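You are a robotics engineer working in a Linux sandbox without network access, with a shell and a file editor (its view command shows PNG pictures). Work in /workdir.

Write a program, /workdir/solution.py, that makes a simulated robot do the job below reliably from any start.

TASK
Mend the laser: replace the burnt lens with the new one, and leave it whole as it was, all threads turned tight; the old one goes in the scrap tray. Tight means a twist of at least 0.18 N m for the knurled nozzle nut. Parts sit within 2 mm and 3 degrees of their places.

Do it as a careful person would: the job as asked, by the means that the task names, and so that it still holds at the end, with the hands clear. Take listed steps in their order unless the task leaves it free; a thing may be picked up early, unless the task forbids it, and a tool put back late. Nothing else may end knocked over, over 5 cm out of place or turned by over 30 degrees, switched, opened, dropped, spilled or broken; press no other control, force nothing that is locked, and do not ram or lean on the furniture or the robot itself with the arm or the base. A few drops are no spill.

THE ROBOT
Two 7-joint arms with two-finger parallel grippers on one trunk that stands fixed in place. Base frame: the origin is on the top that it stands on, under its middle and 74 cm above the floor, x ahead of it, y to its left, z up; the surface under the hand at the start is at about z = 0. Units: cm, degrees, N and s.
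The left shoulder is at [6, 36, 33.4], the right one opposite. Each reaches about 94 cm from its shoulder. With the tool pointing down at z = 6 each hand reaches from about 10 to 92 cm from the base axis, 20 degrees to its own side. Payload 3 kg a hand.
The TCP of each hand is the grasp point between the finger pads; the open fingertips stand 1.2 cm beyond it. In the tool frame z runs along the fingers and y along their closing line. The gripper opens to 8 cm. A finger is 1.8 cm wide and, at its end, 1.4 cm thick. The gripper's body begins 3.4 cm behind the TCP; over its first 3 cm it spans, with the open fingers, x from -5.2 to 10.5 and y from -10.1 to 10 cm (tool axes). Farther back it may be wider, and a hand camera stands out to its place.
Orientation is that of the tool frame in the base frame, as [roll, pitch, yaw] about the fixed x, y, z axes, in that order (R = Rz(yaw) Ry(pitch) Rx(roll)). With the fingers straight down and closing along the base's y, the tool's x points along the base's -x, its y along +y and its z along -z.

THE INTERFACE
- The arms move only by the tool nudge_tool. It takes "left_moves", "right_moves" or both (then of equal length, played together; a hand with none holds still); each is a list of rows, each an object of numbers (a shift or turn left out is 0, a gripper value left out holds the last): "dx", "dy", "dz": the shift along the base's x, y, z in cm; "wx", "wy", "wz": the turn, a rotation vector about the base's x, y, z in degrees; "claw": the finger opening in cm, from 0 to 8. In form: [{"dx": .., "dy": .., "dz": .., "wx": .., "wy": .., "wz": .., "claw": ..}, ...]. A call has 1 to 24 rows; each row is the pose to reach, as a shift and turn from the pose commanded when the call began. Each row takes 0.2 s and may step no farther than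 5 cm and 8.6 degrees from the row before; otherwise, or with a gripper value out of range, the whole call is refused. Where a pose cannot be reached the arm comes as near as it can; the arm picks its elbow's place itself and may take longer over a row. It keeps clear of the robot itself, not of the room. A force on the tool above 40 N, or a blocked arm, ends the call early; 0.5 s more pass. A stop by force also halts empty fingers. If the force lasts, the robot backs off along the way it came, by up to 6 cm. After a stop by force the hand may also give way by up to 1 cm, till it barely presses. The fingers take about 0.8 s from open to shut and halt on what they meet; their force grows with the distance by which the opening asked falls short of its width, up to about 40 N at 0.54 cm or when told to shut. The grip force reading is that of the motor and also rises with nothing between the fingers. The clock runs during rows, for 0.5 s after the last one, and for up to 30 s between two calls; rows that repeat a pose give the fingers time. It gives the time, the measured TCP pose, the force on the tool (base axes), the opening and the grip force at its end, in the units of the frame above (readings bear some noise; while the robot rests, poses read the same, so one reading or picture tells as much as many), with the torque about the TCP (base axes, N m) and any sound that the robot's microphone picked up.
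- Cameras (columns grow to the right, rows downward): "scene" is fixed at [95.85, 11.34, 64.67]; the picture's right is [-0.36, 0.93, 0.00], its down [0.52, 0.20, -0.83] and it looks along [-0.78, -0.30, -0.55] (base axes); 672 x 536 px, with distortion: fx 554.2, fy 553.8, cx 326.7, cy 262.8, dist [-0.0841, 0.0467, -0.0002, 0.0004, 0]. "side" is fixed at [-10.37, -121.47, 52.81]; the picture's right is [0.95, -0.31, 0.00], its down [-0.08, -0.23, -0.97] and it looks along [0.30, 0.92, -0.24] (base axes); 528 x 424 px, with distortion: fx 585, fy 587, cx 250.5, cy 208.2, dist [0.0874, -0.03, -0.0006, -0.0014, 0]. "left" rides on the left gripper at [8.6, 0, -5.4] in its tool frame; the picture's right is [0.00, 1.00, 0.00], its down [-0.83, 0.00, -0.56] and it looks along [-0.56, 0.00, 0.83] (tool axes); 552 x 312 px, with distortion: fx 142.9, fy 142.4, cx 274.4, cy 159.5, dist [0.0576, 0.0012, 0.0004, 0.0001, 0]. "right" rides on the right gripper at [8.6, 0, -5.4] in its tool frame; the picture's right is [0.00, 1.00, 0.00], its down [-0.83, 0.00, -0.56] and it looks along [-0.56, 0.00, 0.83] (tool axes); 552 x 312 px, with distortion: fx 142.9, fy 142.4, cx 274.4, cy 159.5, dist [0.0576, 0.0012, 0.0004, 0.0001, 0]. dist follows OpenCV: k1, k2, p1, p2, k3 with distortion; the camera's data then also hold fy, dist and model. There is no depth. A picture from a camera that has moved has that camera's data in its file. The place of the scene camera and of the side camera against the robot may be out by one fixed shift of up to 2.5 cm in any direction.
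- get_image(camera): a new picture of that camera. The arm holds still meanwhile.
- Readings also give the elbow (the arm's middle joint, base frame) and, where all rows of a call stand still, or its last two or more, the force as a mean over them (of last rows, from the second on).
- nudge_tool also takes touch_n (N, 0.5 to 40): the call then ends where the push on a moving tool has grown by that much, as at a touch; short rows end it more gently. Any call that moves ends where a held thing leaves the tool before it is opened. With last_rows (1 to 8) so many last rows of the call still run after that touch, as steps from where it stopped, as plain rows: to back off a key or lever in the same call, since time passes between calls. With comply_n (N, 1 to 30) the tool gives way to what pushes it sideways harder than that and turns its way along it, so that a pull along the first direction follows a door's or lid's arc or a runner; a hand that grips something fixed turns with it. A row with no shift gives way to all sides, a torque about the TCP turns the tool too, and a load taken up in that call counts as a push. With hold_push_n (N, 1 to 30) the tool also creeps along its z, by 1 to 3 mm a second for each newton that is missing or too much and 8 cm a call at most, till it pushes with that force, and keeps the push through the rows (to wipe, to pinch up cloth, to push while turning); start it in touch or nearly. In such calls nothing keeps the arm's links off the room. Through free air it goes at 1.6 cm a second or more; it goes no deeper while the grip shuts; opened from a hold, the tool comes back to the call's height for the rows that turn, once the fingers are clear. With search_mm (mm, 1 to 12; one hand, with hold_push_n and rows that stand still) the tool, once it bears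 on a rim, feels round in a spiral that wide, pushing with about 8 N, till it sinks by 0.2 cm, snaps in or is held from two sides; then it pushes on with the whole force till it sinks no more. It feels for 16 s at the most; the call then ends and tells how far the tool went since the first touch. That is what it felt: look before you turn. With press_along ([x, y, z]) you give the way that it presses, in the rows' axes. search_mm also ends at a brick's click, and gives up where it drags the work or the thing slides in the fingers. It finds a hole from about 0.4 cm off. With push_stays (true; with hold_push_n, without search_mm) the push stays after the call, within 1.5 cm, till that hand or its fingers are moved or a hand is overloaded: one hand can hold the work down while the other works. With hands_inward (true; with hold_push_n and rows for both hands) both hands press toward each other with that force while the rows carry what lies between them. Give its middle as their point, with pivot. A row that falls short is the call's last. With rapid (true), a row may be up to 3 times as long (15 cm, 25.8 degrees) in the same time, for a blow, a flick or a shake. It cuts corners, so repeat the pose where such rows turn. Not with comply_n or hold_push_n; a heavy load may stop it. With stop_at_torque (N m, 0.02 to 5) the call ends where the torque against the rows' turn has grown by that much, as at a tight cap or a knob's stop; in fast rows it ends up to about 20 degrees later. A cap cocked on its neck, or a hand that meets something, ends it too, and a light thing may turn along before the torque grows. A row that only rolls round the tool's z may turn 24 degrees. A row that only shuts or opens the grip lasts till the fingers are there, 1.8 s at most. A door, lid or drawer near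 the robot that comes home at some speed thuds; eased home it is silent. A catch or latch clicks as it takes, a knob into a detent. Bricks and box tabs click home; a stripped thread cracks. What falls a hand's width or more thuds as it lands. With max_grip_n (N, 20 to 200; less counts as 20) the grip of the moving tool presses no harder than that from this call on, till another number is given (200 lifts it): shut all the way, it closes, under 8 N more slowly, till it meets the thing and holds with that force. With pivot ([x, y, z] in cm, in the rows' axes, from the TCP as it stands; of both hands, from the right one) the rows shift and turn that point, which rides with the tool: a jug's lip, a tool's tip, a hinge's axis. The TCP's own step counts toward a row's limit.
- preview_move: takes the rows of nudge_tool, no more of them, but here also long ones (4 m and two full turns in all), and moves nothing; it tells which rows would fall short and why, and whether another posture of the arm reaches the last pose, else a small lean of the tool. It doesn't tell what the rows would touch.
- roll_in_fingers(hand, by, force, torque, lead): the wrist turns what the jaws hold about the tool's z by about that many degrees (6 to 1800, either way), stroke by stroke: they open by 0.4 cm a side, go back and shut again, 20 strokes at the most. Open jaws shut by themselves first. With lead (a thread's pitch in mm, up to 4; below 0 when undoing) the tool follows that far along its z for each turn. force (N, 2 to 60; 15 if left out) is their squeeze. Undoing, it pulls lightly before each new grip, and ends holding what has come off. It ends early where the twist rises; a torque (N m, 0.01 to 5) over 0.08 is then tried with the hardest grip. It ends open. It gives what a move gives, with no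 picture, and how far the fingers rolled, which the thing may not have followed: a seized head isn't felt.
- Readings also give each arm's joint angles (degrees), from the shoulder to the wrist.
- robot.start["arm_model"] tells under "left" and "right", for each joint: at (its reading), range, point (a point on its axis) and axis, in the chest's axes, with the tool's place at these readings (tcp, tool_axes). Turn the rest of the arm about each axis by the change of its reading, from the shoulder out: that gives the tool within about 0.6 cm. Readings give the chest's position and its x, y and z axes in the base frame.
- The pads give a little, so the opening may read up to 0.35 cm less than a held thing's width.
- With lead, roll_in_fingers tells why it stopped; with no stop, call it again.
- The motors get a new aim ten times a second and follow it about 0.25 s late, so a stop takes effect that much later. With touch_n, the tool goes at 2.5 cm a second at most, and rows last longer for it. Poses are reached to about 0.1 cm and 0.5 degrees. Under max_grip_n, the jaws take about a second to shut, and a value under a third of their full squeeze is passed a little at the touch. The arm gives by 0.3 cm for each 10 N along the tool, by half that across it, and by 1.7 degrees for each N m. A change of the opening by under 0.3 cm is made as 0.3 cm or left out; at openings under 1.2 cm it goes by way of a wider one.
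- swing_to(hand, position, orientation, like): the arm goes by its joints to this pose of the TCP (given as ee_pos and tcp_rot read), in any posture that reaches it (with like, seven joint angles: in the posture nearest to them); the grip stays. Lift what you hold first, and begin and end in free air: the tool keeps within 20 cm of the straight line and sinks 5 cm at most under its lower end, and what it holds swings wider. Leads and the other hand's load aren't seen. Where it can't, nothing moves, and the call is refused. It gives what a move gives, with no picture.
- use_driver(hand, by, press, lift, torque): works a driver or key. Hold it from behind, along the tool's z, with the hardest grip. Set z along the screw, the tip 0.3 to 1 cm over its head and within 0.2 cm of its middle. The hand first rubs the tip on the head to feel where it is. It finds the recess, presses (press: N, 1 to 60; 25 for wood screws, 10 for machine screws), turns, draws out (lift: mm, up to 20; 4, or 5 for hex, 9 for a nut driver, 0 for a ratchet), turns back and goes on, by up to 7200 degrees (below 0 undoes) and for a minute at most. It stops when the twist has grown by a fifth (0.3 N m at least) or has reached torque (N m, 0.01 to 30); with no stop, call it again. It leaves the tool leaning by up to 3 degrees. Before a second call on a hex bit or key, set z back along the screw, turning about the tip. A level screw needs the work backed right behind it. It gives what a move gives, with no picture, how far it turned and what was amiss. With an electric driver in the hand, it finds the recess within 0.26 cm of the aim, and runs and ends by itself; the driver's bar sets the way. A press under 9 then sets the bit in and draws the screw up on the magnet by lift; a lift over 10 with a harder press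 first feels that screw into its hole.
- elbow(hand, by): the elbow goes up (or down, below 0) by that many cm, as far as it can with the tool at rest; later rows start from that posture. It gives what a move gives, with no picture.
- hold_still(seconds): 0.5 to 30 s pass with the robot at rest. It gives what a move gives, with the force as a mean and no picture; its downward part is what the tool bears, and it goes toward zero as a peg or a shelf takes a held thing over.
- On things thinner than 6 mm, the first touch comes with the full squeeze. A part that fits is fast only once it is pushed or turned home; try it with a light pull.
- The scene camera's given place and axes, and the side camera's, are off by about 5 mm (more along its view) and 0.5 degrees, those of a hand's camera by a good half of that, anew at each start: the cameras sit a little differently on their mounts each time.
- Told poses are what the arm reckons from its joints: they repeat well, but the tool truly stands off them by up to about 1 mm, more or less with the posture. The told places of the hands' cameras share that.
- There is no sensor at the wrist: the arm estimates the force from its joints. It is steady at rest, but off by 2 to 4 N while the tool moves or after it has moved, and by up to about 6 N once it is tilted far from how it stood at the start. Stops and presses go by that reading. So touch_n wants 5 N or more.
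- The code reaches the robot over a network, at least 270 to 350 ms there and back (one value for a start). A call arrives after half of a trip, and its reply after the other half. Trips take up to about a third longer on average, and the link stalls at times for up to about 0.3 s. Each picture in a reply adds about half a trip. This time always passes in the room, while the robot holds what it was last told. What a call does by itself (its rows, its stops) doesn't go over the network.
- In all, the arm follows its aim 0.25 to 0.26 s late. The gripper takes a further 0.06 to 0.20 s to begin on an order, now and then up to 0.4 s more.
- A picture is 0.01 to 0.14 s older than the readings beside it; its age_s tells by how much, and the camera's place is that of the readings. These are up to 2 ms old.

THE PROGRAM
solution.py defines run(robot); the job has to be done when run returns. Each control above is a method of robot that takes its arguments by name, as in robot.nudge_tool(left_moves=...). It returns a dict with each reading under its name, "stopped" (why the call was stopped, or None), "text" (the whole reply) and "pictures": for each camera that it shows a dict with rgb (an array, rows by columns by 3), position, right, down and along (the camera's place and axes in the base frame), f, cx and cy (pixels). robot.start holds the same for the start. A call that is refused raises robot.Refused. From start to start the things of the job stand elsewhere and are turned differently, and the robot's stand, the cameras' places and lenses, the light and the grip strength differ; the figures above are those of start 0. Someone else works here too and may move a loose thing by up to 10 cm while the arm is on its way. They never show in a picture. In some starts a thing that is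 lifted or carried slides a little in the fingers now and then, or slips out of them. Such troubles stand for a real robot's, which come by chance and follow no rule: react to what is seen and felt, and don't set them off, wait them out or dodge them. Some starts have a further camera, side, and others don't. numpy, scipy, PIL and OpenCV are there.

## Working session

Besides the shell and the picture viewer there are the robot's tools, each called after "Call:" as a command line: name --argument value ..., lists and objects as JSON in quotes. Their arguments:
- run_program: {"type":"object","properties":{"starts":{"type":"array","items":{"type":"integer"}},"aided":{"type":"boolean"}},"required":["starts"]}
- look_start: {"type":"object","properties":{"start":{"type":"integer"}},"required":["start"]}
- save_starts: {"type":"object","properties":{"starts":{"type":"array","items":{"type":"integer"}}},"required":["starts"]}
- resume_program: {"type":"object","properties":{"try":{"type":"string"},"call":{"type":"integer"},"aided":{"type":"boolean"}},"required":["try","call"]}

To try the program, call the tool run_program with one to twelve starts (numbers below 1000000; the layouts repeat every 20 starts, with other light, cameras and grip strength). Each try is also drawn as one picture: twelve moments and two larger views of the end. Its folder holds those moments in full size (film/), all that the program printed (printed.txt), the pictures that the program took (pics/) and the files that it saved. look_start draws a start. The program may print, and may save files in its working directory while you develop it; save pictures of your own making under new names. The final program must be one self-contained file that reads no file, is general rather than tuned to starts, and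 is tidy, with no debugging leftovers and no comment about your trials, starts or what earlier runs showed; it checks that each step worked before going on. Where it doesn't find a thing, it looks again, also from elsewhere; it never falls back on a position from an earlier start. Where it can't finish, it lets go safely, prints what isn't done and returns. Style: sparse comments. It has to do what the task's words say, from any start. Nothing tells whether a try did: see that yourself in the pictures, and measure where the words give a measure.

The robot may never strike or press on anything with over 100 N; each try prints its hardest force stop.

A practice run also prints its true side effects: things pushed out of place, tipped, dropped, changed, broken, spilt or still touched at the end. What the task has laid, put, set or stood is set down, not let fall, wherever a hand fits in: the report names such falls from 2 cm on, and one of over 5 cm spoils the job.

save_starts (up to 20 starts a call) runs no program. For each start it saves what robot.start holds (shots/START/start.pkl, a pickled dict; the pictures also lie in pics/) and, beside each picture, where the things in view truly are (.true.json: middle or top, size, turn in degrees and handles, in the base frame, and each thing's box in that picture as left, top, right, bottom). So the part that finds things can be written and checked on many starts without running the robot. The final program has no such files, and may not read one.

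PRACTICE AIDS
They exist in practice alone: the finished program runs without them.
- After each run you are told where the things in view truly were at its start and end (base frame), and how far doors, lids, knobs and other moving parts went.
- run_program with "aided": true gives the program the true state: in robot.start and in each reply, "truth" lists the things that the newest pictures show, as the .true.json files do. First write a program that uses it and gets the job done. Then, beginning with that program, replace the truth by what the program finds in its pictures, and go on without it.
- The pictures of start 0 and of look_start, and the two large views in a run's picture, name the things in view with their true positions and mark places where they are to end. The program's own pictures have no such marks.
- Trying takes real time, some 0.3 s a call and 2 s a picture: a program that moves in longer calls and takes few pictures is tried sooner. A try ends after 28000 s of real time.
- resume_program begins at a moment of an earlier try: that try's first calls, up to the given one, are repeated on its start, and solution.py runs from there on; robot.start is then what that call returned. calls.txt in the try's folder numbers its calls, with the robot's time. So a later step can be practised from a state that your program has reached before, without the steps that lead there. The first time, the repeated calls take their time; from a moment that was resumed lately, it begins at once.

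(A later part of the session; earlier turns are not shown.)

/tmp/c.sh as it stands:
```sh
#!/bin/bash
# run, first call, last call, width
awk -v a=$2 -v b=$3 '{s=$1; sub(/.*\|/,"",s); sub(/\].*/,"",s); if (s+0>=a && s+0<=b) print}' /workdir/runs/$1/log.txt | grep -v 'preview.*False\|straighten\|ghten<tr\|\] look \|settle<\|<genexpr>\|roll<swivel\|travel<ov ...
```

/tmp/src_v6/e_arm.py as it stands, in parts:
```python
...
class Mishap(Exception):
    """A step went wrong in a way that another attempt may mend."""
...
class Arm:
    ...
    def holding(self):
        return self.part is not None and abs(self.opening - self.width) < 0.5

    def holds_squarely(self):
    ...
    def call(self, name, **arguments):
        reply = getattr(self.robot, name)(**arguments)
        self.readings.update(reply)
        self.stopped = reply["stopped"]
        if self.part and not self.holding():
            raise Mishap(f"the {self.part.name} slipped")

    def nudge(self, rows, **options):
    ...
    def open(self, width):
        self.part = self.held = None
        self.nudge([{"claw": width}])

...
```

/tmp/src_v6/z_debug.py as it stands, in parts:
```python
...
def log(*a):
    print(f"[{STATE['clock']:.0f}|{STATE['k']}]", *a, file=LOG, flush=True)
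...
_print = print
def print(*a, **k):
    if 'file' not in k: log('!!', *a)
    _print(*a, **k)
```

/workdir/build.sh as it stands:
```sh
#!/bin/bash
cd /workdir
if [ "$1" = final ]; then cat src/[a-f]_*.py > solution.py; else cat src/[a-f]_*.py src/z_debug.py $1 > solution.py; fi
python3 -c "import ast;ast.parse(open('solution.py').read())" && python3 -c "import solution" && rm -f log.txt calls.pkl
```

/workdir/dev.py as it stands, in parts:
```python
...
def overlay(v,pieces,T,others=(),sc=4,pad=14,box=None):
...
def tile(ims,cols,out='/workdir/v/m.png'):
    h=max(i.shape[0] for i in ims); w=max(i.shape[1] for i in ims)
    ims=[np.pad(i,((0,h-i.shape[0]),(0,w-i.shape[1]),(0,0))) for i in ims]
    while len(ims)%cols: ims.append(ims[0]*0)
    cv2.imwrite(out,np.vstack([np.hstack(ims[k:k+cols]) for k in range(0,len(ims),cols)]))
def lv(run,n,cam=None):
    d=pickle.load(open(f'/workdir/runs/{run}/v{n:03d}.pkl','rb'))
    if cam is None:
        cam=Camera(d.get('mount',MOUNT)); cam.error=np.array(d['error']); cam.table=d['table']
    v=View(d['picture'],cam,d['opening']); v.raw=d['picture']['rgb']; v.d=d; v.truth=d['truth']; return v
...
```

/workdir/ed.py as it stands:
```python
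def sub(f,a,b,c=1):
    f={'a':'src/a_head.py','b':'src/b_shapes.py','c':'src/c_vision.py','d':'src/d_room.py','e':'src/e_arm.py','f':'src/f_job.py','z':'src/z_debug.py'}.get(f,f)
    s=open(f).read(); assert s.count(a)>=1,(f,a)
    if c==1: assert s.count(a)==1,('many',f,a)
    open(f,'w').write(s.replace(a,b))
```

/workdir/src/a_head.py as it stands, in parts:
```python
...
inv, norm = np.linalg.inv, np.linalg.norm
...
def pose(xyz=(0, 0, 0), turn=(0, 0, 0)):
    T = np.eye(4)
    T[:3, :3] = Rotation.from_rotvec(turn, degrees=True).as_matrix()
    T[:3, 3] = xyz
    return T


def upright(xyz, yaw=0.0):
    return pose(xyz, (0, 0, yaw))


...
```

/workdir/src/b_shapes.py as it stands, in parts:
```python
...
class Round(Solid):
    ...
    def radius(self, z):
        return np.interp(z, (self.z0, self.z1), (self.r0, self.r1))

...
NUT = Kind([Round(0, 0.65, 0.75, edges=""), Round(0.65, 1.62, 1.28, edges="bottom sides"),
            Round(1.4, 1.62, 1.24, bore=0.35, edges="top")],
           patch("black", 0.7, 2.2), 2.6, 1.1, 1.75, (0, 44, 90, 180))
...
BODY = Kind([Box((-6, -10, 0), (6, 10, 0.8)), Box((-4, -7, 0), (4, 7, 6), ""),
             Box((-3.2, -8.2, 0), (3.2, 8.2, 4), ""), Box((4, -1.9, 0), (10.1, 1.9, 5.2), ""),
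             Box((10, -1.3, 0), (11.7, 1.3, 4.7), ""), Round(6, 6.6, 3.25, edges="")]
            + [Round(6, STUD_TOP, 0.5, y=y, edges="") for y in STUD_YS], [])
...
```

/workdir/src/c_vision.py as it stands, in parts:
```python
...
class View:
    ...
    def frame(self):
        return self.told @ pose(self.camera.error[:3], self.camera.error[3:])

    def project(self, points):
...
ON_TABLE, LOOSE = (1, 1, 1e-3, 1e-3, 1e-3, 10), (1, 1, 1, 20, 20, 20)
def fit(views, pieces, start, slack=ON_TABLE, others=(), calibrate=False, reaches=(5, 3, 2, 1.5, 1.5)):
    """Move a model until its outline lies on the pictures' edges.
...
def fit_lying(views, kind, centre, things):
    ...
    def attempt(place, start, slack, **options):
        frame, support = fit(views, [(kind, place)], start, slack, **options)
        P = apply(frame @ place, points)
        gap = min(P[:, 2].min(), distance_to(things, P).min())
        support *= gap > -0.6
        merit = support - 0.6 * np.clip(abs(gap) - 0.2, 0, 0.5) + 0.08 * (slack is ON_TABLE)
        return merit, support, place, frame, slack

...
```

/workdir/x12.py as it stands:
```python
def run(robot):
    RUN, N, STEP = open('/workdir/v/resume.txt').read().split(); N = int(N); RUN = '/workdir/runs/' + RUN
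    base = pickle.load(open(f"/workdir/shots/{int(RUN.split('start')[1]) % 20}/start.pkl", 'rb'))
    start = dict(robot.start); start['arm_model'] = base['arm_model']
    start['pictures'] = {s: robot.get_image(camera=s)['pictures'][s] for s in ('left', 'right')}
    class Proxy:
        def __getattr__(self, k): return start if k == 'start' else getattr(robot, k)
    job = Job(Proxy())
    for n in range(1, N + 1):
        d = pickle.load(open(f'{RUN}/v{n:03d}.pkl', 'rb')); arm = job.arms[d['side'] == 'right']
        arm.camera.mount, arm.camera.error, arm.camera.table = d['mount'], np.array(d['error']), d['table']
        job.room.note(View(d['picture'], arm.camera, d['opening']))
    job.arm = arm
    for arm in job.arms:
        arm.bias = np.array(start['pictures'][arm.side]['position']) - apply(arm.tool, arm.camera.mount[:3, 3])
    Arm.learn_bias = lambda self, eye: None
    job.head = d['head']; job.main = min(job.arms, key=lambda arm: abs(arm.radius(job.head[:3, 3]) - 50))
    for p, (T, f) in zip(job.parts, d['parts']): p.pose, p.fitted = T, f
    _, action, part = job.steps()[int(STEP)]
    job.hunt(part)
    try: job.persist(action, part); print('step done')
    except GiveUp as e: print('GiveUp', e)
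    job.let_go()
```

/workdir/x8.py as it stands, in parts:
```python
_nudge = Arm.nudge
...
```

```bash
cd /workdir && /tmp/c.sh 037_start306 18 111 190 | grep -v "close_views\|hunt"
```

```text
[18] lying [44.75 -5.75 1.1 ] -> [44.95 -5.96 0.81] tilt 180 support 0.77
[18] -> examine nozzle nut True [44.95 -5.96 1.62] [([31.0, -5.5, 10.6], -90.0, 0), ([45.0, -5.8, 0.8], 137.0, 180)]
[18] == take nozzle nut
[19] -> plan_pick nozzle nut True cpu 2.2
[19] -> plan_pick nozzle nut True cpu 2.7
[20] l open<spread<pick_up [41.12 -2.54 9.76] yaw 147.8 tilt 0.3 F [0.5, 2.9, 0.3] w 4.1 
[21] l move<travel<pick_up [41.08 -2.48 14.43] yaw 147.8 tilt 0.4 F [0.7, 1.2, 0.9] w 4.1 
[22] l move<travel<pick_up [43.03 -4.01 14.4 ] yaw -101.0 tilt 6.4 F [0.8, 2.2, 3.1] w 4.1 
[23] l move<travel<pick_up [44.86 -5.35 14.48] yaw 9.9 tilt 12.8 F [-0.3, 0.5, -0.1] w 4.1 
[24] l move<travel<pick_up [44.87 -5.47 4.36] yaw 9.9 tilt 12.8 F [-1.6, 2.7, 2.6] w 4.1 
[25] l move<descend_onto<pick_up [44.88 -5.57 3.5 ] yaw 9.9 tilt 13.4 F [1.1, -0.1, 2.7] w 4.1 row 4: touch 
[26] l move<descend_onto<pick_up [44.91 -5.69 2.61] yaw 10.4 tilt 12.9 F [-1.1, 1.5, 0.4] w 4.1 
[27] l move<descend_onto<pick_up [44.89 -5.8 2.22] yaw 9.8 tilt 12.8 F [0.5, 1.6, 0.9] w 4.1 
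[29] l close<grip<pick_up [44.97 -5.81 2.25] yaw 9.7 tilt 13.0 F [-1.3, 1.4, 5.2] w 1.98 
[30] l move<pick_up<take [44.97 -5.79 2.57] yaw 9.7 tilt 12.9 F [0.0, 2.2, 3.0] w 1.33 row 2: touch 
[30] !! Trying again: the nozzle nut slipped.
[30] == recover nozzle nut
[31] l open<recover<persist [45.06 -5.82 2.76] yaw 9.7 tilt 12.9 F [0.9, 2.4, 5.0] w 3.2 
[32] l recover<persist<run [44.81 -5.12 6.51] yaw 9.8 tilt 12.9 F [0.2, 0.9, 0.4] w 3.24 
[48] lying [44.83 -5.17 1.1 ] -> [45.01 -5.43 0.81] tilt 180 support 0.80
[48] -> examine nozzle nut True [45.01 -5.43 1.62] 
[48] == take nozzle nut
[49] -> plan_pick nozzle nut True cpu 2.1
[49] -> plan_pick nozzle nut True cpu 2.7
[50] l open<spread<pick_up [41.44 -1.95 9.8 ] yaw 147.9 tilt 0.6 F [-0.1, 2.3, 0.1] w 4.14 
[51] l move<travel<pick_up [41.37 -1.9 14.42] yaw 148.0 tilt 0.6 F [-0.4, 1.5, 1.9] w 4.14 
[52] l move<travel<pick_up [43.15 -3.44 14.45] yaw -101.1 tilt 6.5 F [0.2, 2.0, 1.7] w 4.14 
[53] l move<travel<pick_up [44.94 -4.93 14.41] yaw 10.0 tilt 13.2 F [0.2, 0.9, 1.1] w 4.14 
[54] l move<travel<pick_up [44.91 -4.88 4.39] yaw 10.0 tilt 12.8 F [-0.5, -1.2, 1.9] w 4.14 
[55] l move<descend_onto<pick_up [44.95 -5.12 2.68] yaw 10.2 tilt 13.1 F [-1.6, 3.4, 0.6] w 4.14 
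[56] l move<descend_onto<pick_up [45.02 -5.24 2.13] yaw 10.2 tilt 13.1 F [-1.8, 3.4, 0.0] w 4.14 
[59] l close<grip<pick_up [45.05 -5.2 2.25] yaw 10.3 tilt 13.1 F [0.0, 1.9, 4.9] w 1.98 
[60] l move<pick_up<take [45.01 -5.22 5.14] yaw 10.2 tilt 13.1 F [-0.3, 1.9, 0.1] w 1.3 
[60] !! Trying again: the nozzle nut slipped.
[60] == recover nozzle nut
[61] l open<recover<persist [45.02 -5.22 5.13] yaw 10.2 tilt 13.2 F [-0.4, 1.9, 0.5] w 3.28 
[62] l recover<persist<run [44.9 -4.53 9.16] yaw 10.2 tilt 13.1 F [-0.7, 2.4, 0.1] w 3.28 
[77] lying [45.25 -6. 1.1 ] -> [45.27 -6.37 0.81] tilt 180 support 0.80
[77] -> examine nozzle nut True [45.27 -6.37 1.62] [([31.0, -5.5, 10.6], -90.0, 0), ([45.3, -6.2, 0.8], 125.0, 180)]
[77] == take nozzle nut
[78] -> plan_pick nozzle nut True cpu 2.0
[78] -> plan_pick nozzle nut True cpu 2.6
[79] l open<spread<pick_up [41.61 -2.99 11.28] yaw 147.4 tilt 0.2 F [-1.9, 1.1, 0.8] w 4.07 
[80] l move<travel<pick_up [41.59 -2.94 15.47] yaw 147.4 tilt 0.2 F [-0.6, 2.2, 1.5] w 4.07 
[81] l move<travel<pick_up [43.38 -4.44 15.38] yaw -101.4 tilt 6.3 F [0.4, 3.1, 0.8] w 4.07 
[82] l move<travel<pick_up [45.12 -5.74 15.48] yaw 10.2 tilt 13.0 F [-1.8, 1.3, 0.9] w 4.07 
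[83] l move<travel<pick_up [45.2 -5.85 4.46] yaw 10.1 tilt 13.0 F [0.0, 1.7, 1.5] w 4.07 
[84] l move<descend_onto<pick_up [45.19 -6.11 2.61] yaw 10.1 tilt 13.0 F [-2.0, 2.9, 0.8] w 4.07 
[85] l move<descend_onto<pick_up [45.25 -6.25 2.13] yaw 9.6 tilt 13.0 F [0.4, 1.6, 1.5] w 4.07 
[87] l close<grip<pick_up [45.32 -6.15 2.3 ] yaw 10.2 tilt 12.8 F [0.3, 1.5, 5.7] w 1.94 
[88] l move<pick_up<take [45.23 -6.13 5.12] yaw 10.1 tilt 13.3 F [0.2, -0.7, -1.3] w 1.3 
[88] !! Trying again: the nozzle nut slipped.
[88] == recover nozzle nut
[89] l open<recover<persist [45.24 -6.13 5.12] yaw 10.1 tilt 13.3 F [0.1, -0.7, -1.3] w 3.28 
[90] l recover<persist<run [45.1 -5.45 9.15] yaw 10.1 tilt 13.3 F [0.0, 1.8, 1.2] w 3.28 
[105] lying [45.25 -6.75 1.1 ] -> [45.19 -6.79 0.81] tilt 0 support 0.88
[105] -> examine nozzle nut True [45.19 -6.79 -0. ] [([31.0, -5.5, 10.6], -90.0, 0), ([45.2, -6.6, 0.8], -92.0, 0)]
[105] !! step done
[106] l open<let_go<run [41.61 -3.49 11.31] yaw 147.3 tilt 0.2 F [-0.2, 2.0, -0.2] w 4.0 
[107] l let_go<run<<module> [41.58 -3.48 15.31] yaw 147.3 tilt 0.2 F [0.6, 1.0, 0.4] w 4.0 
[108] l move<travel<withdraw [54.45 10.22 31.71] yaw -110.6 tilt 0.3 F [-1.7, 0.4, 1.6] w 4.0 
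[109] l move<travel<withdraw [62.01 28.01 47.99] yaw -8.0 tilt 0.4 F [1.3, 0.7, 0.1] w 4.0 
```

```bash
cd /workdir && grep -n "holding()\|\.width\b" src/e_arm.py src/f_job.py | grep -v "kind.width\|NUT.width\|BURNT.width"; python3 - <<'E'
exec(open('ed.py').read())
sub('e','''        return self.part is not None and abs(self.opening - self.width) < 0.5
''','''        return self.part is not None and self.opening > 0.3
''')
sub('e','''        if self.part and not self.holding():
            raise Mishap(f"the {self.part.name} slipped")
''','''        if self.part and abs(self.opening - self.width) > 0.45:
            self.width = self.opening
            raise Mishap(f"the {self.part.name} " + ("shifted in the fingers" if self.holding() else "slipped"))
''')
E
./build.sh x12.py
```

```text
src/e_arm.py:30:        self.part = self.held = self.width = self.stopped = None
src/e_arm.py:46:        return self.part is not None and abs(self.opening - self.width) < 0.5
src/e_arm.py:59:        if self.part and not self.holding():
src/f_job.py:397:        if arm.holding():
src/f_job.py:431:        arm.part, arm.held, arm.width = part, inv(arm.tool) @ part.pose, arm.opening
src/f_job.py:796:        if arm.holding():
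src/f_job.py:799:        still_held, arm.part = arm.holding(), None
```

Call:
resume_program --try "runs/035_start306" --call 125 --aided true

```text
start 306: the program ran to its end; ended at 1150 s after 425 calls; force stops 0; side effects: none; picture: runs/038_start306/film.png
truly, at the start (base frame, cm): lens middle [14.9, -9.1, 1.0], turned 19.0 degrees; gas nozzle middle [31.0, -11.0, 12.0], turned -90.0 degrees; knurled nozzle nut middle [31.0, -5.5, 10.6], turned -90.0 degrees; knurled nozzle nut middle [31.0, -16.5, 10.6], turned -90.0 degrees; burnt lens middle [31.0, -11.0, 6.9], turned -90.0 degrees; scrap tray top [31.0, 19.0, 0.4], turned -90.0 degrees; leaflet middle [57.0, -10.6, 13.3], turned -97.0 degrees; torch middle [68.0, 33.0, 2.2], turned -70.0 degrees; scrap tray middle [31.0, 19.0, 1.4], turned -90.0 degrees
truly, at the end (base frame, cm): lens middle [14.9, -9.1, 1.0], turned 19.0 degrees; pressure ring middle [31.0, -11.0, 8.1], turned -90.0 degrees; gas nozzle middle [31.0, -11.0, 12.0], turned -90.0 degrees; knurled nozzle nut middle [31.0, -5.5, 10.6], turned -90.0 degrees; knurled nozzle nut middle [15.5, 3.8, 0.8], turned -125.0 degrees; burnt lens middle [31.0, -11.0, 6.9], turned -90.0 degrees; scrap tray top [31.0, 19.0, 0.4], turned -90.0 degrees
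Trying again: the nozzle nut shifted in the fingers.
Trying again: the fingers missed the nozzle nut.
Trying again: the fingers missed the nozzle nut.
Trying again: the fingers missed the nozzle nut.
GiveUp there is no clear way to the nozzle nut
```

```bash
cd /workdir && /tmp/c.sh 038_start306 18 425 170 | grep -v "close_views\|hunt\|travel<\|descend\|spread" | head -120
```

```text
[18] -> plan_pick nozzle nut True cpu 2.2
[18] -> plan_pick nozzle nut True cpu 2.8
[28] l close<grip<pick_up [44.95 -5.75 2.25] yaw 9.9 tilt 12.8 F [0.7, 2.1, 4.8] w 1.98 
[29] l move<pick_up<take [44.89 -5.77 5.11] yaw 9.9 tilt 12.9 F [1.7, 0.9, 1.0] w 1.3 
[29] !! Trying again: the nozzle nut shifted in the fingers.
[29] == recover nozzle nut
[30] l recover<persist<run [44.89 -5.75 8.09] yaw 9.9 tilt 12.8 F [1.2, 1.0, 0.4] w 1.3 
[31] -> plan_spot nozzle nut True cpu 0.9
[36] l move<set_down<park [45.96 23.87 4.05] yaw -10.1 tilt 0.1 F [0.1, 2.4, 0.2] w 1.3 
[37] l lower<set_down<park [46.06 23.72 2.38] yaw -10.2 tilt 0.1 F [0.1, 0.8, 3.3] w 1.3 row 13: touch 
[38] l open<set_down<park [46.06 23.72 2.37] yaw -10.2 tilt 0.1 F [-0.2, 0.9, 2.9] w 4.07 
[39] l move<set_down<park [45.97 23.77 6.86] yaw -10.1 tilt 0.1 F [0.2, 2.0, 0.2] w 4.07 
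[47] lying [46.25 23.75 1.1 ] -> [46.28 23.64 0.81] tilt 180 support 0.75
[47] -> examine nozzle nut True [46.28 23.64 1.62] [([31.0, -5.5, 10.6], -90.0, 0), ([46.3, 23.8, 0.8], 103.0, 180)]
[47] == take nozzle nut
[54] -> plan_pick nozzle nut True cpu 3.2
[68] r close<grip<pick_up [46.33 23.46 1.65] yaw 110.1 tilt 21.9 F [1.5, -1.8, -0.9] w 2.45 
[69] r move<pick_up<take [46.3 23.44 4.73] yaw 110.1 tilt 21.9 F [1.1, -2.9, -2.3] w 2.45 
[70] -> plan_spot nozzle nut True cpu 0.4
[75] r move<set_down<park [14.68 2.88 3.85] yaw 50.0 tilt 60.2 F [2.2, 1.7, 0.0] w 2.45 
[76] r lower<set_down<park [14.7 2.87 2.22] yaw 50.1 tilt 60.1 F [1.0, 0.2, 1.9] w 2.45 row 13: touch 
[77] r open<set_down<park [14.7 2.87 2.22] yaw 50.1 tilt 60.1 F [1.1, 0.9, -0.5] w 4.03 
[78] r move<set_down<park [14.67 2.86 6.74] yaw 50.1 tilt 60.1 F [0.5, 1.1, -2.6] w 4.03 
[87] lying [15.5 3.75 1.1 ] -> [15.37 3.93 0.81] tilt 0 support 0.45
[87] -> examine nozzle nut False [14.69 2.86 2.03] [([31.0, -5.5, 10.6], -90.0, 0), ([15.5, 3.8, 0.8], -125.0, 0)]
[103] lying [15.7 3.6 1.1] -> [15.7 3.57 1.28] tilt 90 support 0.42
[103] -> examine nozzle nut False [14.69 2.86 2.03] [([31.0, -5.5, 10.6], -90.0, 0), ([15.5, 3.8, 0.8], -125.0, 0)]
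[114] lying [31.5 -3.42 7.17] -> [31.12 -4.06 6.79] tilt 49 support 0.36
[114] lying [31.45 -1.67 12. ] -> [31.23 -1.49 13.56] tilt 161 support 0.47
[114] -> examine nozzle nut False [14.69 2.86 2.03] [([31.0, -5.5, 10.6], -90.0, 0), ([15.5, 3.8, 0.8], -125.0, 0)]
[123] lying [31.46 -7.92 13. ] -> [31.35 -7.26 11.87] tilt 18 support 0.47
[123] lying [33.95 -1.66 11. ] -> [34.15 -1.7 11.68] tilt 109 support 0.68
[123] -> examine nozzle nut True [34.16 -2.46 11.94] [([31.0, -5.5, 10.6], -90.0, 0), ([15.5, 3.8, 0.8], -125.0, 0)]
[123] == take nozzle nut
[124] -> plan_pick nozzle nut True cpu 1.2
[134] r close<grip<pick_up [34.18 -1.11 11.8 ] yaw 90.5 tilt 55.2 F [1.1, -0.3, -0.3] w 0.0 
[134] !! Trying again: the fingers missed the nozzle nut.
[134] == recover nozzle nut
[135] r open<recover<persist [34.18 -1.11 11.79] yaw 90.5 tilt 55.2 F [1.2, -0.3, -0.3] w 3.2 
[136] r recover<persist<run [34.15 1.35 15.84] yaw 90.5 tilt 55.2 F [0.2, -1.1, -1.6] w 3.2 
[153] lying [ 28.97 -10.17 14. ] -> [ 29. -10.27 13.97] tilt 32 support 0.28
[153] lying [30.46 -4.67 13. ] -> [30.65 -4.89 12.77] tilt 58 support 0.32
[153] -> examine nozzle nut False [34.16 -2.46 11.94] [([31.0, -5.5, 10.6], -90.0, 0), ([15.5, 3.8, 0.8], -125.0, 0)]
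[165] lying [ 34.22 -10.91 14. ] -> [ 33.91 -10.77 13.02] tilt 174 support 0.19
[165] lying [ 34.85 -12.16 8.12] -> [ 35.14 -12.08 8.04] tilt 107 support 0.46
[165] -> examine nozzle nut False [34.16 -2.46 11.94] [([31.0, -5.5, 10.6], -90.0, 0), ([15.5, 3.8, 0.8], -125.0, 0)]
[181] lying [15.7 3.6 1.1] -> [15.73 3.58 1.28] tilt 90 support 0.42
[181] -> examine nozzle nut False [34.16 -2.46 11.94] [([31.0, -5.5, 10.6], -90.0, 0), ([15.5, 3.8, 0.8], -125.0, 0)]
[192] lying [51.1 -8.3 1.1] -> [50.65 -8.17 1.28] tilt 90 support 0.45
[192] lying [ 50.5 -13.25 1.1 ] -> [ 50.41 -13.22 1.28] tilt 90 support 0.47
[192] -> examine nozzle nut False [34.16 -2.46 11.94] [([31.0, -5.5, 10.6], -90.0, 0), ([15.5, 3.8, 0.8], -125.0, 0)]
[207] lying [31.46 -7.42 13. ] -> [31.54 -7.63 12.47] tilt 12 support 0.44
[207] lying [34.7 -2.16 11. ] -> [34.69 -2.09 11.27] tilt 108 support 0.51
[207] -> examine nozzle nut False [34.16 -2.46 11.94] [([31.0, -5.5, 10.6], -90.0, 0), ([15.5, 3.8, 0.8], -125.0, 0)]
[217] lying [30.55 -3.67 6.4 ] -> [30.82 -3.39 6.67] tilt 33 support 0.41
[217] lying [31.46 -7.17 13.5 ] -> [31.38 -6.79 12.15] tilt 7 support 0.38
[217] -> examine nozzle nut False [34.16 -2.46 11.94] [([31.0, -5.5, 10.6], -90.0, 0), ([15.5, 3.8, 0.8], -125.0, 0)]
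[238] lying [30.96 -7.42 13. ] -> [31.16 -6.98 12.86] tilt 99 support 0.37
[238] lying [31.95 -1.67 11. ] -> [31.82 -1.64 11.55] tilt 91 support 0.41
[238] -> examine nozzle nut False [34.16 -2.46 11.94] [([31.0, -5.5, 10.6], -90.0, 0), ([15.5, 3.8, 0.8], -125.0, 0)]
[255] lying [30.79 -3.67 6.33] -> [30.89 -3.49 6.95] tilt 124 support 0.41
[255] lying [30.45 -1.67 12. ] -> [30.24 -1.7 11.57] tilt 42 support 0.43
[255] -> examine nozzle nut False [34.16 -2.46 11.94] [([31.0, -5.5, 10.6], -90.0, 0), ([15.5, 3.8, 0.8], -125.0, 0)]
[265] lying [31.2 -3.67 7. ] -> [30.59 -3.68 7.47] tilt 100 support 0.58
[265] -> examine nozzle nut True [30.58 -4.48 7.62] [([31.0, -5.5, 10.6], -90.0, 0), ([15.5, 3.8, 0.8], -125.0, 0)]
[265] == take nozzle nut
[266] -> plan_pick nozzle nut True cpu 1.0
[274] r close<grip<pick_up [30.59 -2.96 7.69] yaw 89.6 tilt 54.9 F [1.2, 0.5, 1.1] w 0.0 
[274] !! Trying again: the fingers missed the nozzle nut.
[274] == recover nozzle nut
[275] r open<recover<persist [30.59 -2.96 7.69] yaw 89.6 tilt 55.0 F [1.3, 0.7, 1.1] w 3.2 
[276] r recover<persist<run [30.6 -0.49 11.72] yaw 89.6 tilt 54.9 F [0.3, 0.8, 0.7] w 3.2 
[291] lying [ 34.47 -11.16 14. ] -> [ 34.02 -10.68 13.03] tilt 166 support 0.20
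[291] lying [35.46 -5.66 9. ] -> [35.19 -5.31 8.24] tilt 107 support 0.42
[291] -> examine nozzle nut False [30.58 -4.48 7.62] [([31.0, -5.5, 10.6], -90.0, 0), ([15.5, 3.8, 0.8], -125.0, 0)]
[304] lying [ 27.47 -11.18 11.5 ] -> [ 27.5 -11.07 11.06] tilt 86 support 0.46
[304] lying [27.45 -3.68 2.5 ] -> [27.06 -3.82 1.28] tilt 90 support 0.39
[304] -> examine nozzle nut False [30.58 -4.48 7.62] [([31.0, -5.5, 10.6], -90.0, 0), ([15.5, 3.8, 0.8], -125.0, 0)]
[316] lying [15.33 3.83 1.1 ] -> [15.38 3.94 0.81] tilt 0 support 0.45
[316] -> examine nozzle nut False [30.58 -4.48 7.62] [([31.0, -5.5, 10.6], -90.0, 0), ([15.5, 3.8, 0.8], -125.0, 0)]
[328] lying [50.75 -9.17 1.1 ] -> [50.46 -9.49 1.1 ] tilt 44 support 0.43
[328] lying [51.33 -5.33 1.1 ] -> [51.34 -5.06 1.1 ] tilt 44 support 0.40
[328] -> examine nozzle nut False [30.58 -4.48 7.62] [([31.0, -5.5, 10.6], -90.0, 0), ([15.5, 3.8, 0.8], -125.0, 0)]
[343] lying [31.46 -7.67 13.33] -> [31.25 -7.52 12.48] tilt 36 support 0.48
[343] lying [34.45 -2.16 11. ] -> [35.35 -1.93 11.66] tilt 108 support 0.47
[343] -> examine nozzle nut False [30.58 -4.48 7.62] [([31.0, -5.5, 10.6], -90.0, 0), ([15.5, 3.8, 0.8], -125.0, 0)]
[359] lying [30.7 -3.67 5.87] -> [31.08 -3.26 6.73] tilt 86 support 0.61
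[359] -> examine nozzle nut True [31.09 -2.45 6.67] [([31.0, -5.5, 10.6], -90.0, 0), ([15.5, 3.8, 0.8], -125.0, 0)]
[359] == take nozzle nut
[360] -> plan_pick nozzle nut True cpu 0.9
[368] r close<grip<pick_up [31.13 -2.97 7.39] yaw 89.3 tilt 39.9 F [-0.6, -0.2, 1.1] w 0.0 
[368] !! Trying again: the fingers missed the nozzle nut.
[368] == recover nozzle nut
[369] r open<recover<persist [31.13 -2.98 7.39] yaw 89.3 tilt 39.9 F [-0.4, -0.2, 1.0] w 3.2 
[370] r recover<persist<run [31.13 -1.02 11.46] yaw 89.3 tilt 39.9 F [-0.2, 0.2, 0.9] w 3.2 
[383] lying [ 34.47 -11.35 7.37] -> [ 34.32 -11.55 7.37] tilt 91 support 0.43
[383] lying [34.63 -7.66 8.67] -> [34.22 -7.72 8.18] tilt 88 support 0.49
[383] -> examine nozzle nut False [31.09 -2.45 6.67] [([31.0, -5.5, 10.6], -90.0, 0), ([15.5, 3.8, 0.8], -125.0, 0)]
[395] lying [15.7 3.6 1.1] -> [15.72 3.57 1.28] tilt 90 support 0.43
[395] -> examine nozzle nut False [31.09 -2.45 6.67] [([31.0, -5.5, 10.6], -90.0, 0), ([15.5, 3.8, 0.8], -125.0, 0)]
[407] lying [51.08 -8.25 1.1 ] -> [51.26 -8.53 1.28] tilt 90 support 0.43
[407] lying [ 50.5 -13. 1.1] -> [ 50.47 -12.85 1.28] tilt 90 support 0.47
[407] -> examine nozzle nut False [31.09 -2.45 6.67] [([31.0, -5.5, 10.6], -90.0, 0), ([15.5, 3.8, 0.8], -125.0, 0)]
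[415] lying [11.64 41.64 1.1 ] -> [11.52 39.07 1.28] tilt 90 support 0.53
[415] -> examine nozzle nut True [11.04 38.42 1.28] [([31.0, -5.5, 10.6], -90.0, 0), ([15.5, 3.8, 0.8], -125.0, 0)]
[415] == take nozzle nut
[415] -> plan_pick nozzle nut False cpu 1.7
[415] -> plan_pick nozzle nut False cpu 2.5
[420] -> plan_pick nozzle nut False cpu 1.3
[420] -> plan_pick nozzle nut False cpu 1.9
[420] !! GiveUp there is no clear way to the nozzle nut
[421] l open<let_go<run [61.97 27.98 47.92] yaw -8.0 tilt 0.2 F [-0.7, 0.2, 1.8] w 4.79 
[422] l let_go<run<<module> [61.96 27.99 51.94] yaw -8.0 tilt 0.2 F [0.7, 1.6, 0.4] w 4.79 
```

```bash
cd /workdir && grep "look " runs/038_start306/log.txt | sed -n 9,20p | cut -c1-80; cat > /tmp/r5.py <<'E'
exec(open('/workdir/dev.py').read())
run='038_start306'; ims=[]
for s in [(9,10,11),(14,15,16)]:
    vs=[lv(run,s[0])]; vs+=[lv(run,n,vs[0].camera) for n in s[1:]]
    d=vs[-1].d; print(d['side'],d['error'])
    c=np.array([15.5,3.8,.8])
    things=[(BODY,d['head'])]
    f=fit([*vs],[(NUT,np.eye(4))],upright((15.4,3.9,0)),ON_TABLE); print(f.pose[:3,3],f.support)
    for v in vs:
        g=fit([v],[(NUT,np.eye(4))],upright((15.4,3.9,0)),ON_TABLE); print('  ',g.pose[:3,3],g.support, norm(v.frame()[:3,3]-c))
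        uv=np.rint(v.project(c)).astype(int); b=(max(uv[0]-24,0),max(uv[1]-24,0),uv[0]+24,uv[1]+24)
        try: ims.append(overlay(v,[(NUT,np.eye(4))],f.pose,things,sc=8,box=b))
        except Exception as e: print(e); ims.append(np.zeros((9,9,3),np.uint8))
tile(ims,3)
E
python3 /tmp/r5.py; grep "calibrate\|measure_head.*cam" runs/035_start306/log.txt | cut -c1-250
```

```text
[438|82] look 9 look<close_views<examine lag [ 0.02 -0.02  0.05]
[440|84] look 10 look<close_views<examine lag [ 0.04 -0.04  0.03]
[444|87] look 11 look<close_views<examine lag [ 0.04 -0.01  0.06]
[458|92] look 12 look<overviews<seek lag [ 0.01 -0.03  0.05]
[461|94] look 13 look<overviews<seek lag [0.03 0.01 0.03]
[471|98] look 14 look<close_views<examine lag [0.02 0.   0.06]
[474|100] look 15 look<close_views<examine lag [ 0.01 -0.02  0.05]
[478|103] look 16 look<close_views<examine lag [0.04 0.03 0.04]
[494|109] look 17 look<close_views<examine lag [ 0.01 -0.03  0.05]
[497|111] look 18 look<close_views<examine lag [ 0.04 -0.07  0.01]
[501|114] look 19 look<close_views<examine lag [0.02 0.03 0.04]
[516|119] look 20 look<close_views<examine lag [ 0.04 -0.01  0.05]
right [0. 0. 0. 0. 0. 0.]
[15.367  3.928  0.   ] 0.458041958041958
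   [15.206  3.44   0.   ] 0.9148936170212766 14.44916606590152
   [15.738  3.449 -0.   ] 0.8958333333333334 18.04376346553013
   [15.372  3.924  0.   ] 0.9375 16.42979001691744
right [0. 0. 0. 0. 0. 0.]
[15.413  3.963 -0.   ] 0.44366197183098594
   [15.23   3.441  0.   ] 0.8043478260869565 13.360407927903996
   [15.721  3.471 -0.   ] 0.8958333333333334 17.250721724032303
   [15.422  3.977 -0.   ] 0.9479166666666666 17.310476596558512
[44|23]    fit calibrate<survey<persist at [ 30.91 -11.14   0.  ] d [-0.19 -0.19 -0.  ] [-0.    0.   -0.06] support 0.87 cam [ 0.15  0.18 -0.05  0.01  0.14  0.07]
[71|35]    fit calibrate<measure_head<survey at [ 30.97 -11.18  -0.  ] d [-0.13 -0.23 -0.  ] [-0.    0.   -0.31] support 0.91 cam [-0.01  0.28 -1.08  0.38 -0.11 -0.07]
[80|41]    fit measure_head<survey<persist at [ 30.97 -11.17  -0.  ] d [-0.    0.01 -0.  ] [-0.   -0.    0.43] support 0.89 cam [-0.07  0.22 -1.09  0.26  0.1  -0.4 ]
```

View /workdir/v/m.png

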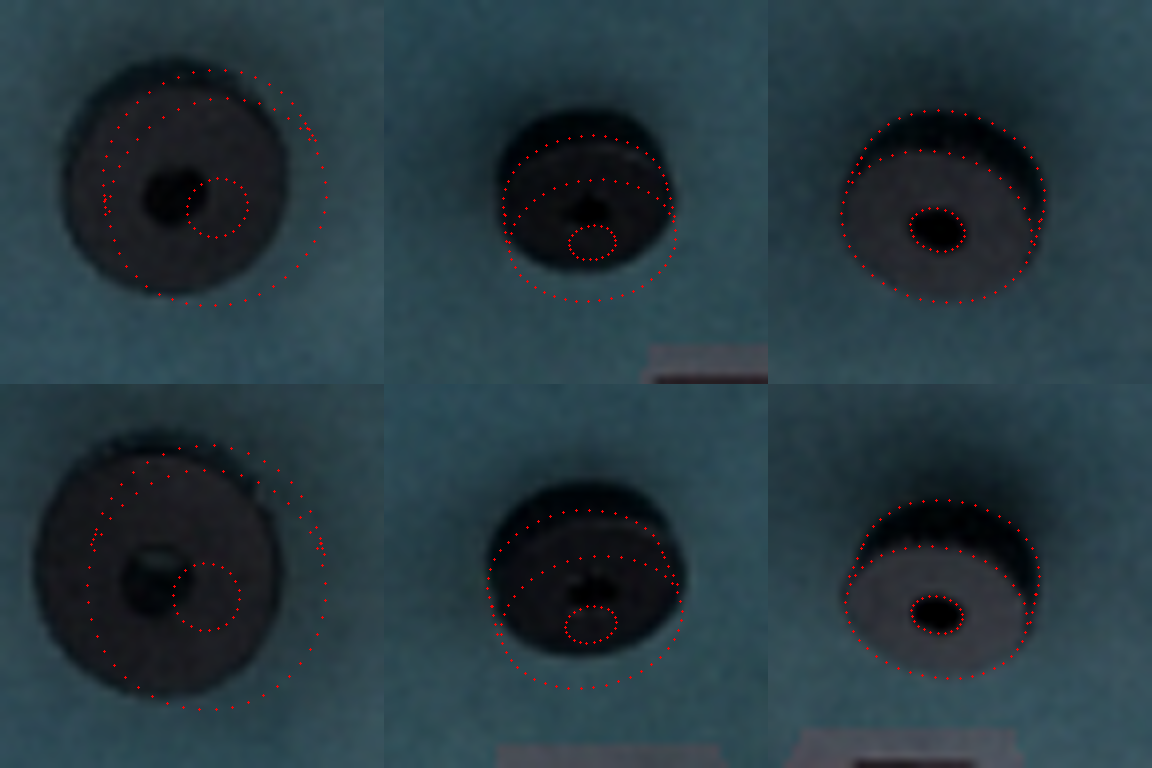

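```bash
cd /workdir && grep -h "calibrate<survey" runs/03[125]_*/log.txt | sed 's/.*support/support/' | sort | awk 'NR<=6 || NR%6==0'; grep -L "calibrate<survey" runs/03[125]_*/log.txt; python3 - <<'E'
s=open('x12.py').read()
s=s.replace("    job.arm = arm\n","""    job.arm = arm
    import re
    line = [l for l in open(RUN + '/log.txt') if 'calibrate<survey' in l][0]
    helper = max(job.arms, key=lambda arm: abs(arm.radius(d['head'][:3, 3]) - 50))
    helper.camera.error = np.array([float(x) for x in line.split('cam [')[1].split(']')[0].split()])
""")
open('x12.py','w').write(s)
E
./build.sh x12.py
```

```text
support 0.81 cam [0.13 0.2  0.72 0.01 0.16 0.12]
support 0.85 cam [-0.06 -0.03  0.37  0.43  0.29  0.19]
support 0.85 cam [0.09 0.08 0.11 0.33 0.22 0.12]
support 0.86 cam [ 0.06  0.11  0.39  0.41 -0.16 -0.14]
support 0.87 cam [ 0.01  0.18  0.15  0.49 -0.04 -0.04]
support 0.87 cam [ 0.04  0.07  0.51  0.3  -0.22 -0.13]
support 0.87 cam [ 0.23  0.18  0.05  0.35  0.05 -0.04]
support 0.88 cam [-0.06  0.46 -0.38  0.17 -0.21 -0.12]
support 0.88 cam [-0.3   0.12  0.15  0.33 -0.    0.09]
support 0.90 cam [ 0.17  0.2  -0.56  0.06  0.02 -0.08]
```

Call:
resume_program --try "runs/035_start306" --call 125 --aided true

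```text
start 306: the program ran to its end; ended at 499 s after 112 calls; force stops 0; side effects: none; picture: runs/039_start306/film.png
truly, at the start (base frame, cm): lens middle [14.9, -9.1, 1.0], turned 19.0 degrees; gas nozzle middle [31.0, -11.0, 12.0], turned -90.0 degrees; knurled nozzle nut middle [31.0, -5.5, 10.6], turned -90.0 degrees; knurled nozzle nut middle [31.0, -16.5, 10.6], turned -90.0 degrees; burnt lens middle [31.0, -11.0, 6.9], turned -90.0 degrees; scrap tray top [31.0, 19.0, 0.4], turned -90.0 degrees; leaflet middle [57.0, -10.6, 13.3], turned -97.0 degrees; torch middle [68.0, 33.0, 2.2], turned -70.0 degrees; scrap tray middle [31.0, 19.0, 1.4], turned -90.0 degrees
truly, at the end (base frame, cm): lens middle [14.9, -9.1, 1.0], turned 19.0 degrees; pressure ring middle [31.0, -11.0, 8.1], turned -90.0 degrees; gas nozzle middle [31.0, -11.0, 12.0], turned -90.0 degrees; knurled nozzle nut middle [31.0, -5.5, 10.6], turned -90.0 degrees; knurled nozzle nut middle [20.4, 4.2, 0.8], turned -131.0 degrees; burnt lens middle [31.0, -11.0, 6.9], turned -90.0 degrees; scrap tray top [31.0, 19.0, 0.4], turned -90.0 degrees
Trying again: the nozzle nut shifted in the fingers.
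step done
```

```bash
cd /workdir && python3 - <<'E'
exec(open('ed.py').read())
sub('c','support *= gap > -0.6','support *= -0.6 < gap < 1.0')
E
cat x8.py; for f in runs/03[125]_*/printed.txt; do grep -c "slipped" $f; done | sort | uniq -c; grep -h "slipped" runs/03[125]_*/printed.txt | sort | uniq -c; grep -h -B1 "!! Trying again.*slipped" runs/03[125]_*/log.txt | grep "left the\|w 0.0" | sed -e 's/ yaw.*//' -e 's/^\[[0-9]*|/[/' | cut -c1-90
```

```text
_nudge = Arm.nudge
DROP = {'rng': None, 'n': 0, 'last': {}}
def nudge(self, rows, **options):
    if DROP['rng'] is None: DROP['rng'] = np.random.default_rng(int(abs(self.tool[0, 3] * 1e4 + self.tool[1, 3] * 1e6)) + 1)
    rng = DROP['rng']; w = where()
    if self.part and self.holding() and 'travel' in w and len(rows) > 3 and DROP['n'] < 5 and DROP['last'].get(id(self.part), 0) < 2:
        if rng.random() < (0.13 if self.part.kind is not NUT else 0.2):
            k = int(rng.integers(0, len(rows) - 2)); DROP['n'] += 1; DROP['last'][id(self.part)] = DROP['last'].get(id(self.part), 0) + 1
            rows = rows[:k] + [{**r, 'claw': self.opening + 1.0} for r in rows[k:k + 3]]
            log('!! INJECT', self.part.name); _print('(dropped by the harness)')
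    _nudge(self, rows, **options)
Arm.nudge = nudge
     21 0
      5 1
      4 2
      2 3
      1 Trying again: the burnt lens slipped.
      3 Trying again: the gas nozzle slipped.
      1 Trying again: the new lens slipped.
      7 Trying again: the nozzle nut slipped.
      7 Trying again: the pressure ring slipped.
[358]    l move<pick_up<take [ 17.96 -10.17   3.93]
[80]    l move<travel<park [ 32.83 -22.33  11.4 ]
[255]    l move<travel<install [39.92 13.9  14.68]
[233]    l move<travel<install [26.92 -4.57 14.97]
[398]    l move<travel<park [ 25.58 -20.99   5.49]
[116]    l move<travel<park [30.    9.96 12.73]
[194]    r move<travel<discard [27.82  7.63 15.28]
[281]    l move<travel<install [36.02  9.91 14.13]
[232]    l move<travel<install [43.93  7.95 13.19]
[230]    l move<travel<install [37.81  3.97 13.76]
[77]    l move<take_out<take [ 30.95 -16.62  14.89]
[107]    l move<travel<park [39.64 -3.14 21.34]
[119]    l move<travel<park [18.01  0.01 16.78]
[135]    l move<travel<park [ 16.14 -10.06   7.24]
[346]    l move<travel<install [ 28.55 -21.08  13.6 ]
[149]    l move<take_out<take [ 31.16 -10.89  11.2 ]
[208]    l move<pick_up<take [ 38.41 -22.78   4.57]
```

```bash
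cd /workdir && python3 - <<'E'
s=open('x8.py').read()
s=s.replace("""_print('(dropped by the harness)')
""","""_print('(dropped by the harness)')
            part, self.part = self.part, None; _nudge(self, rows, **options); self.part = part
            rows, options = [{'claw': 0}], {}
""")
open('x8.py','w').write(s)
E
./build.sh x8.py
```

```text
(no output)
```

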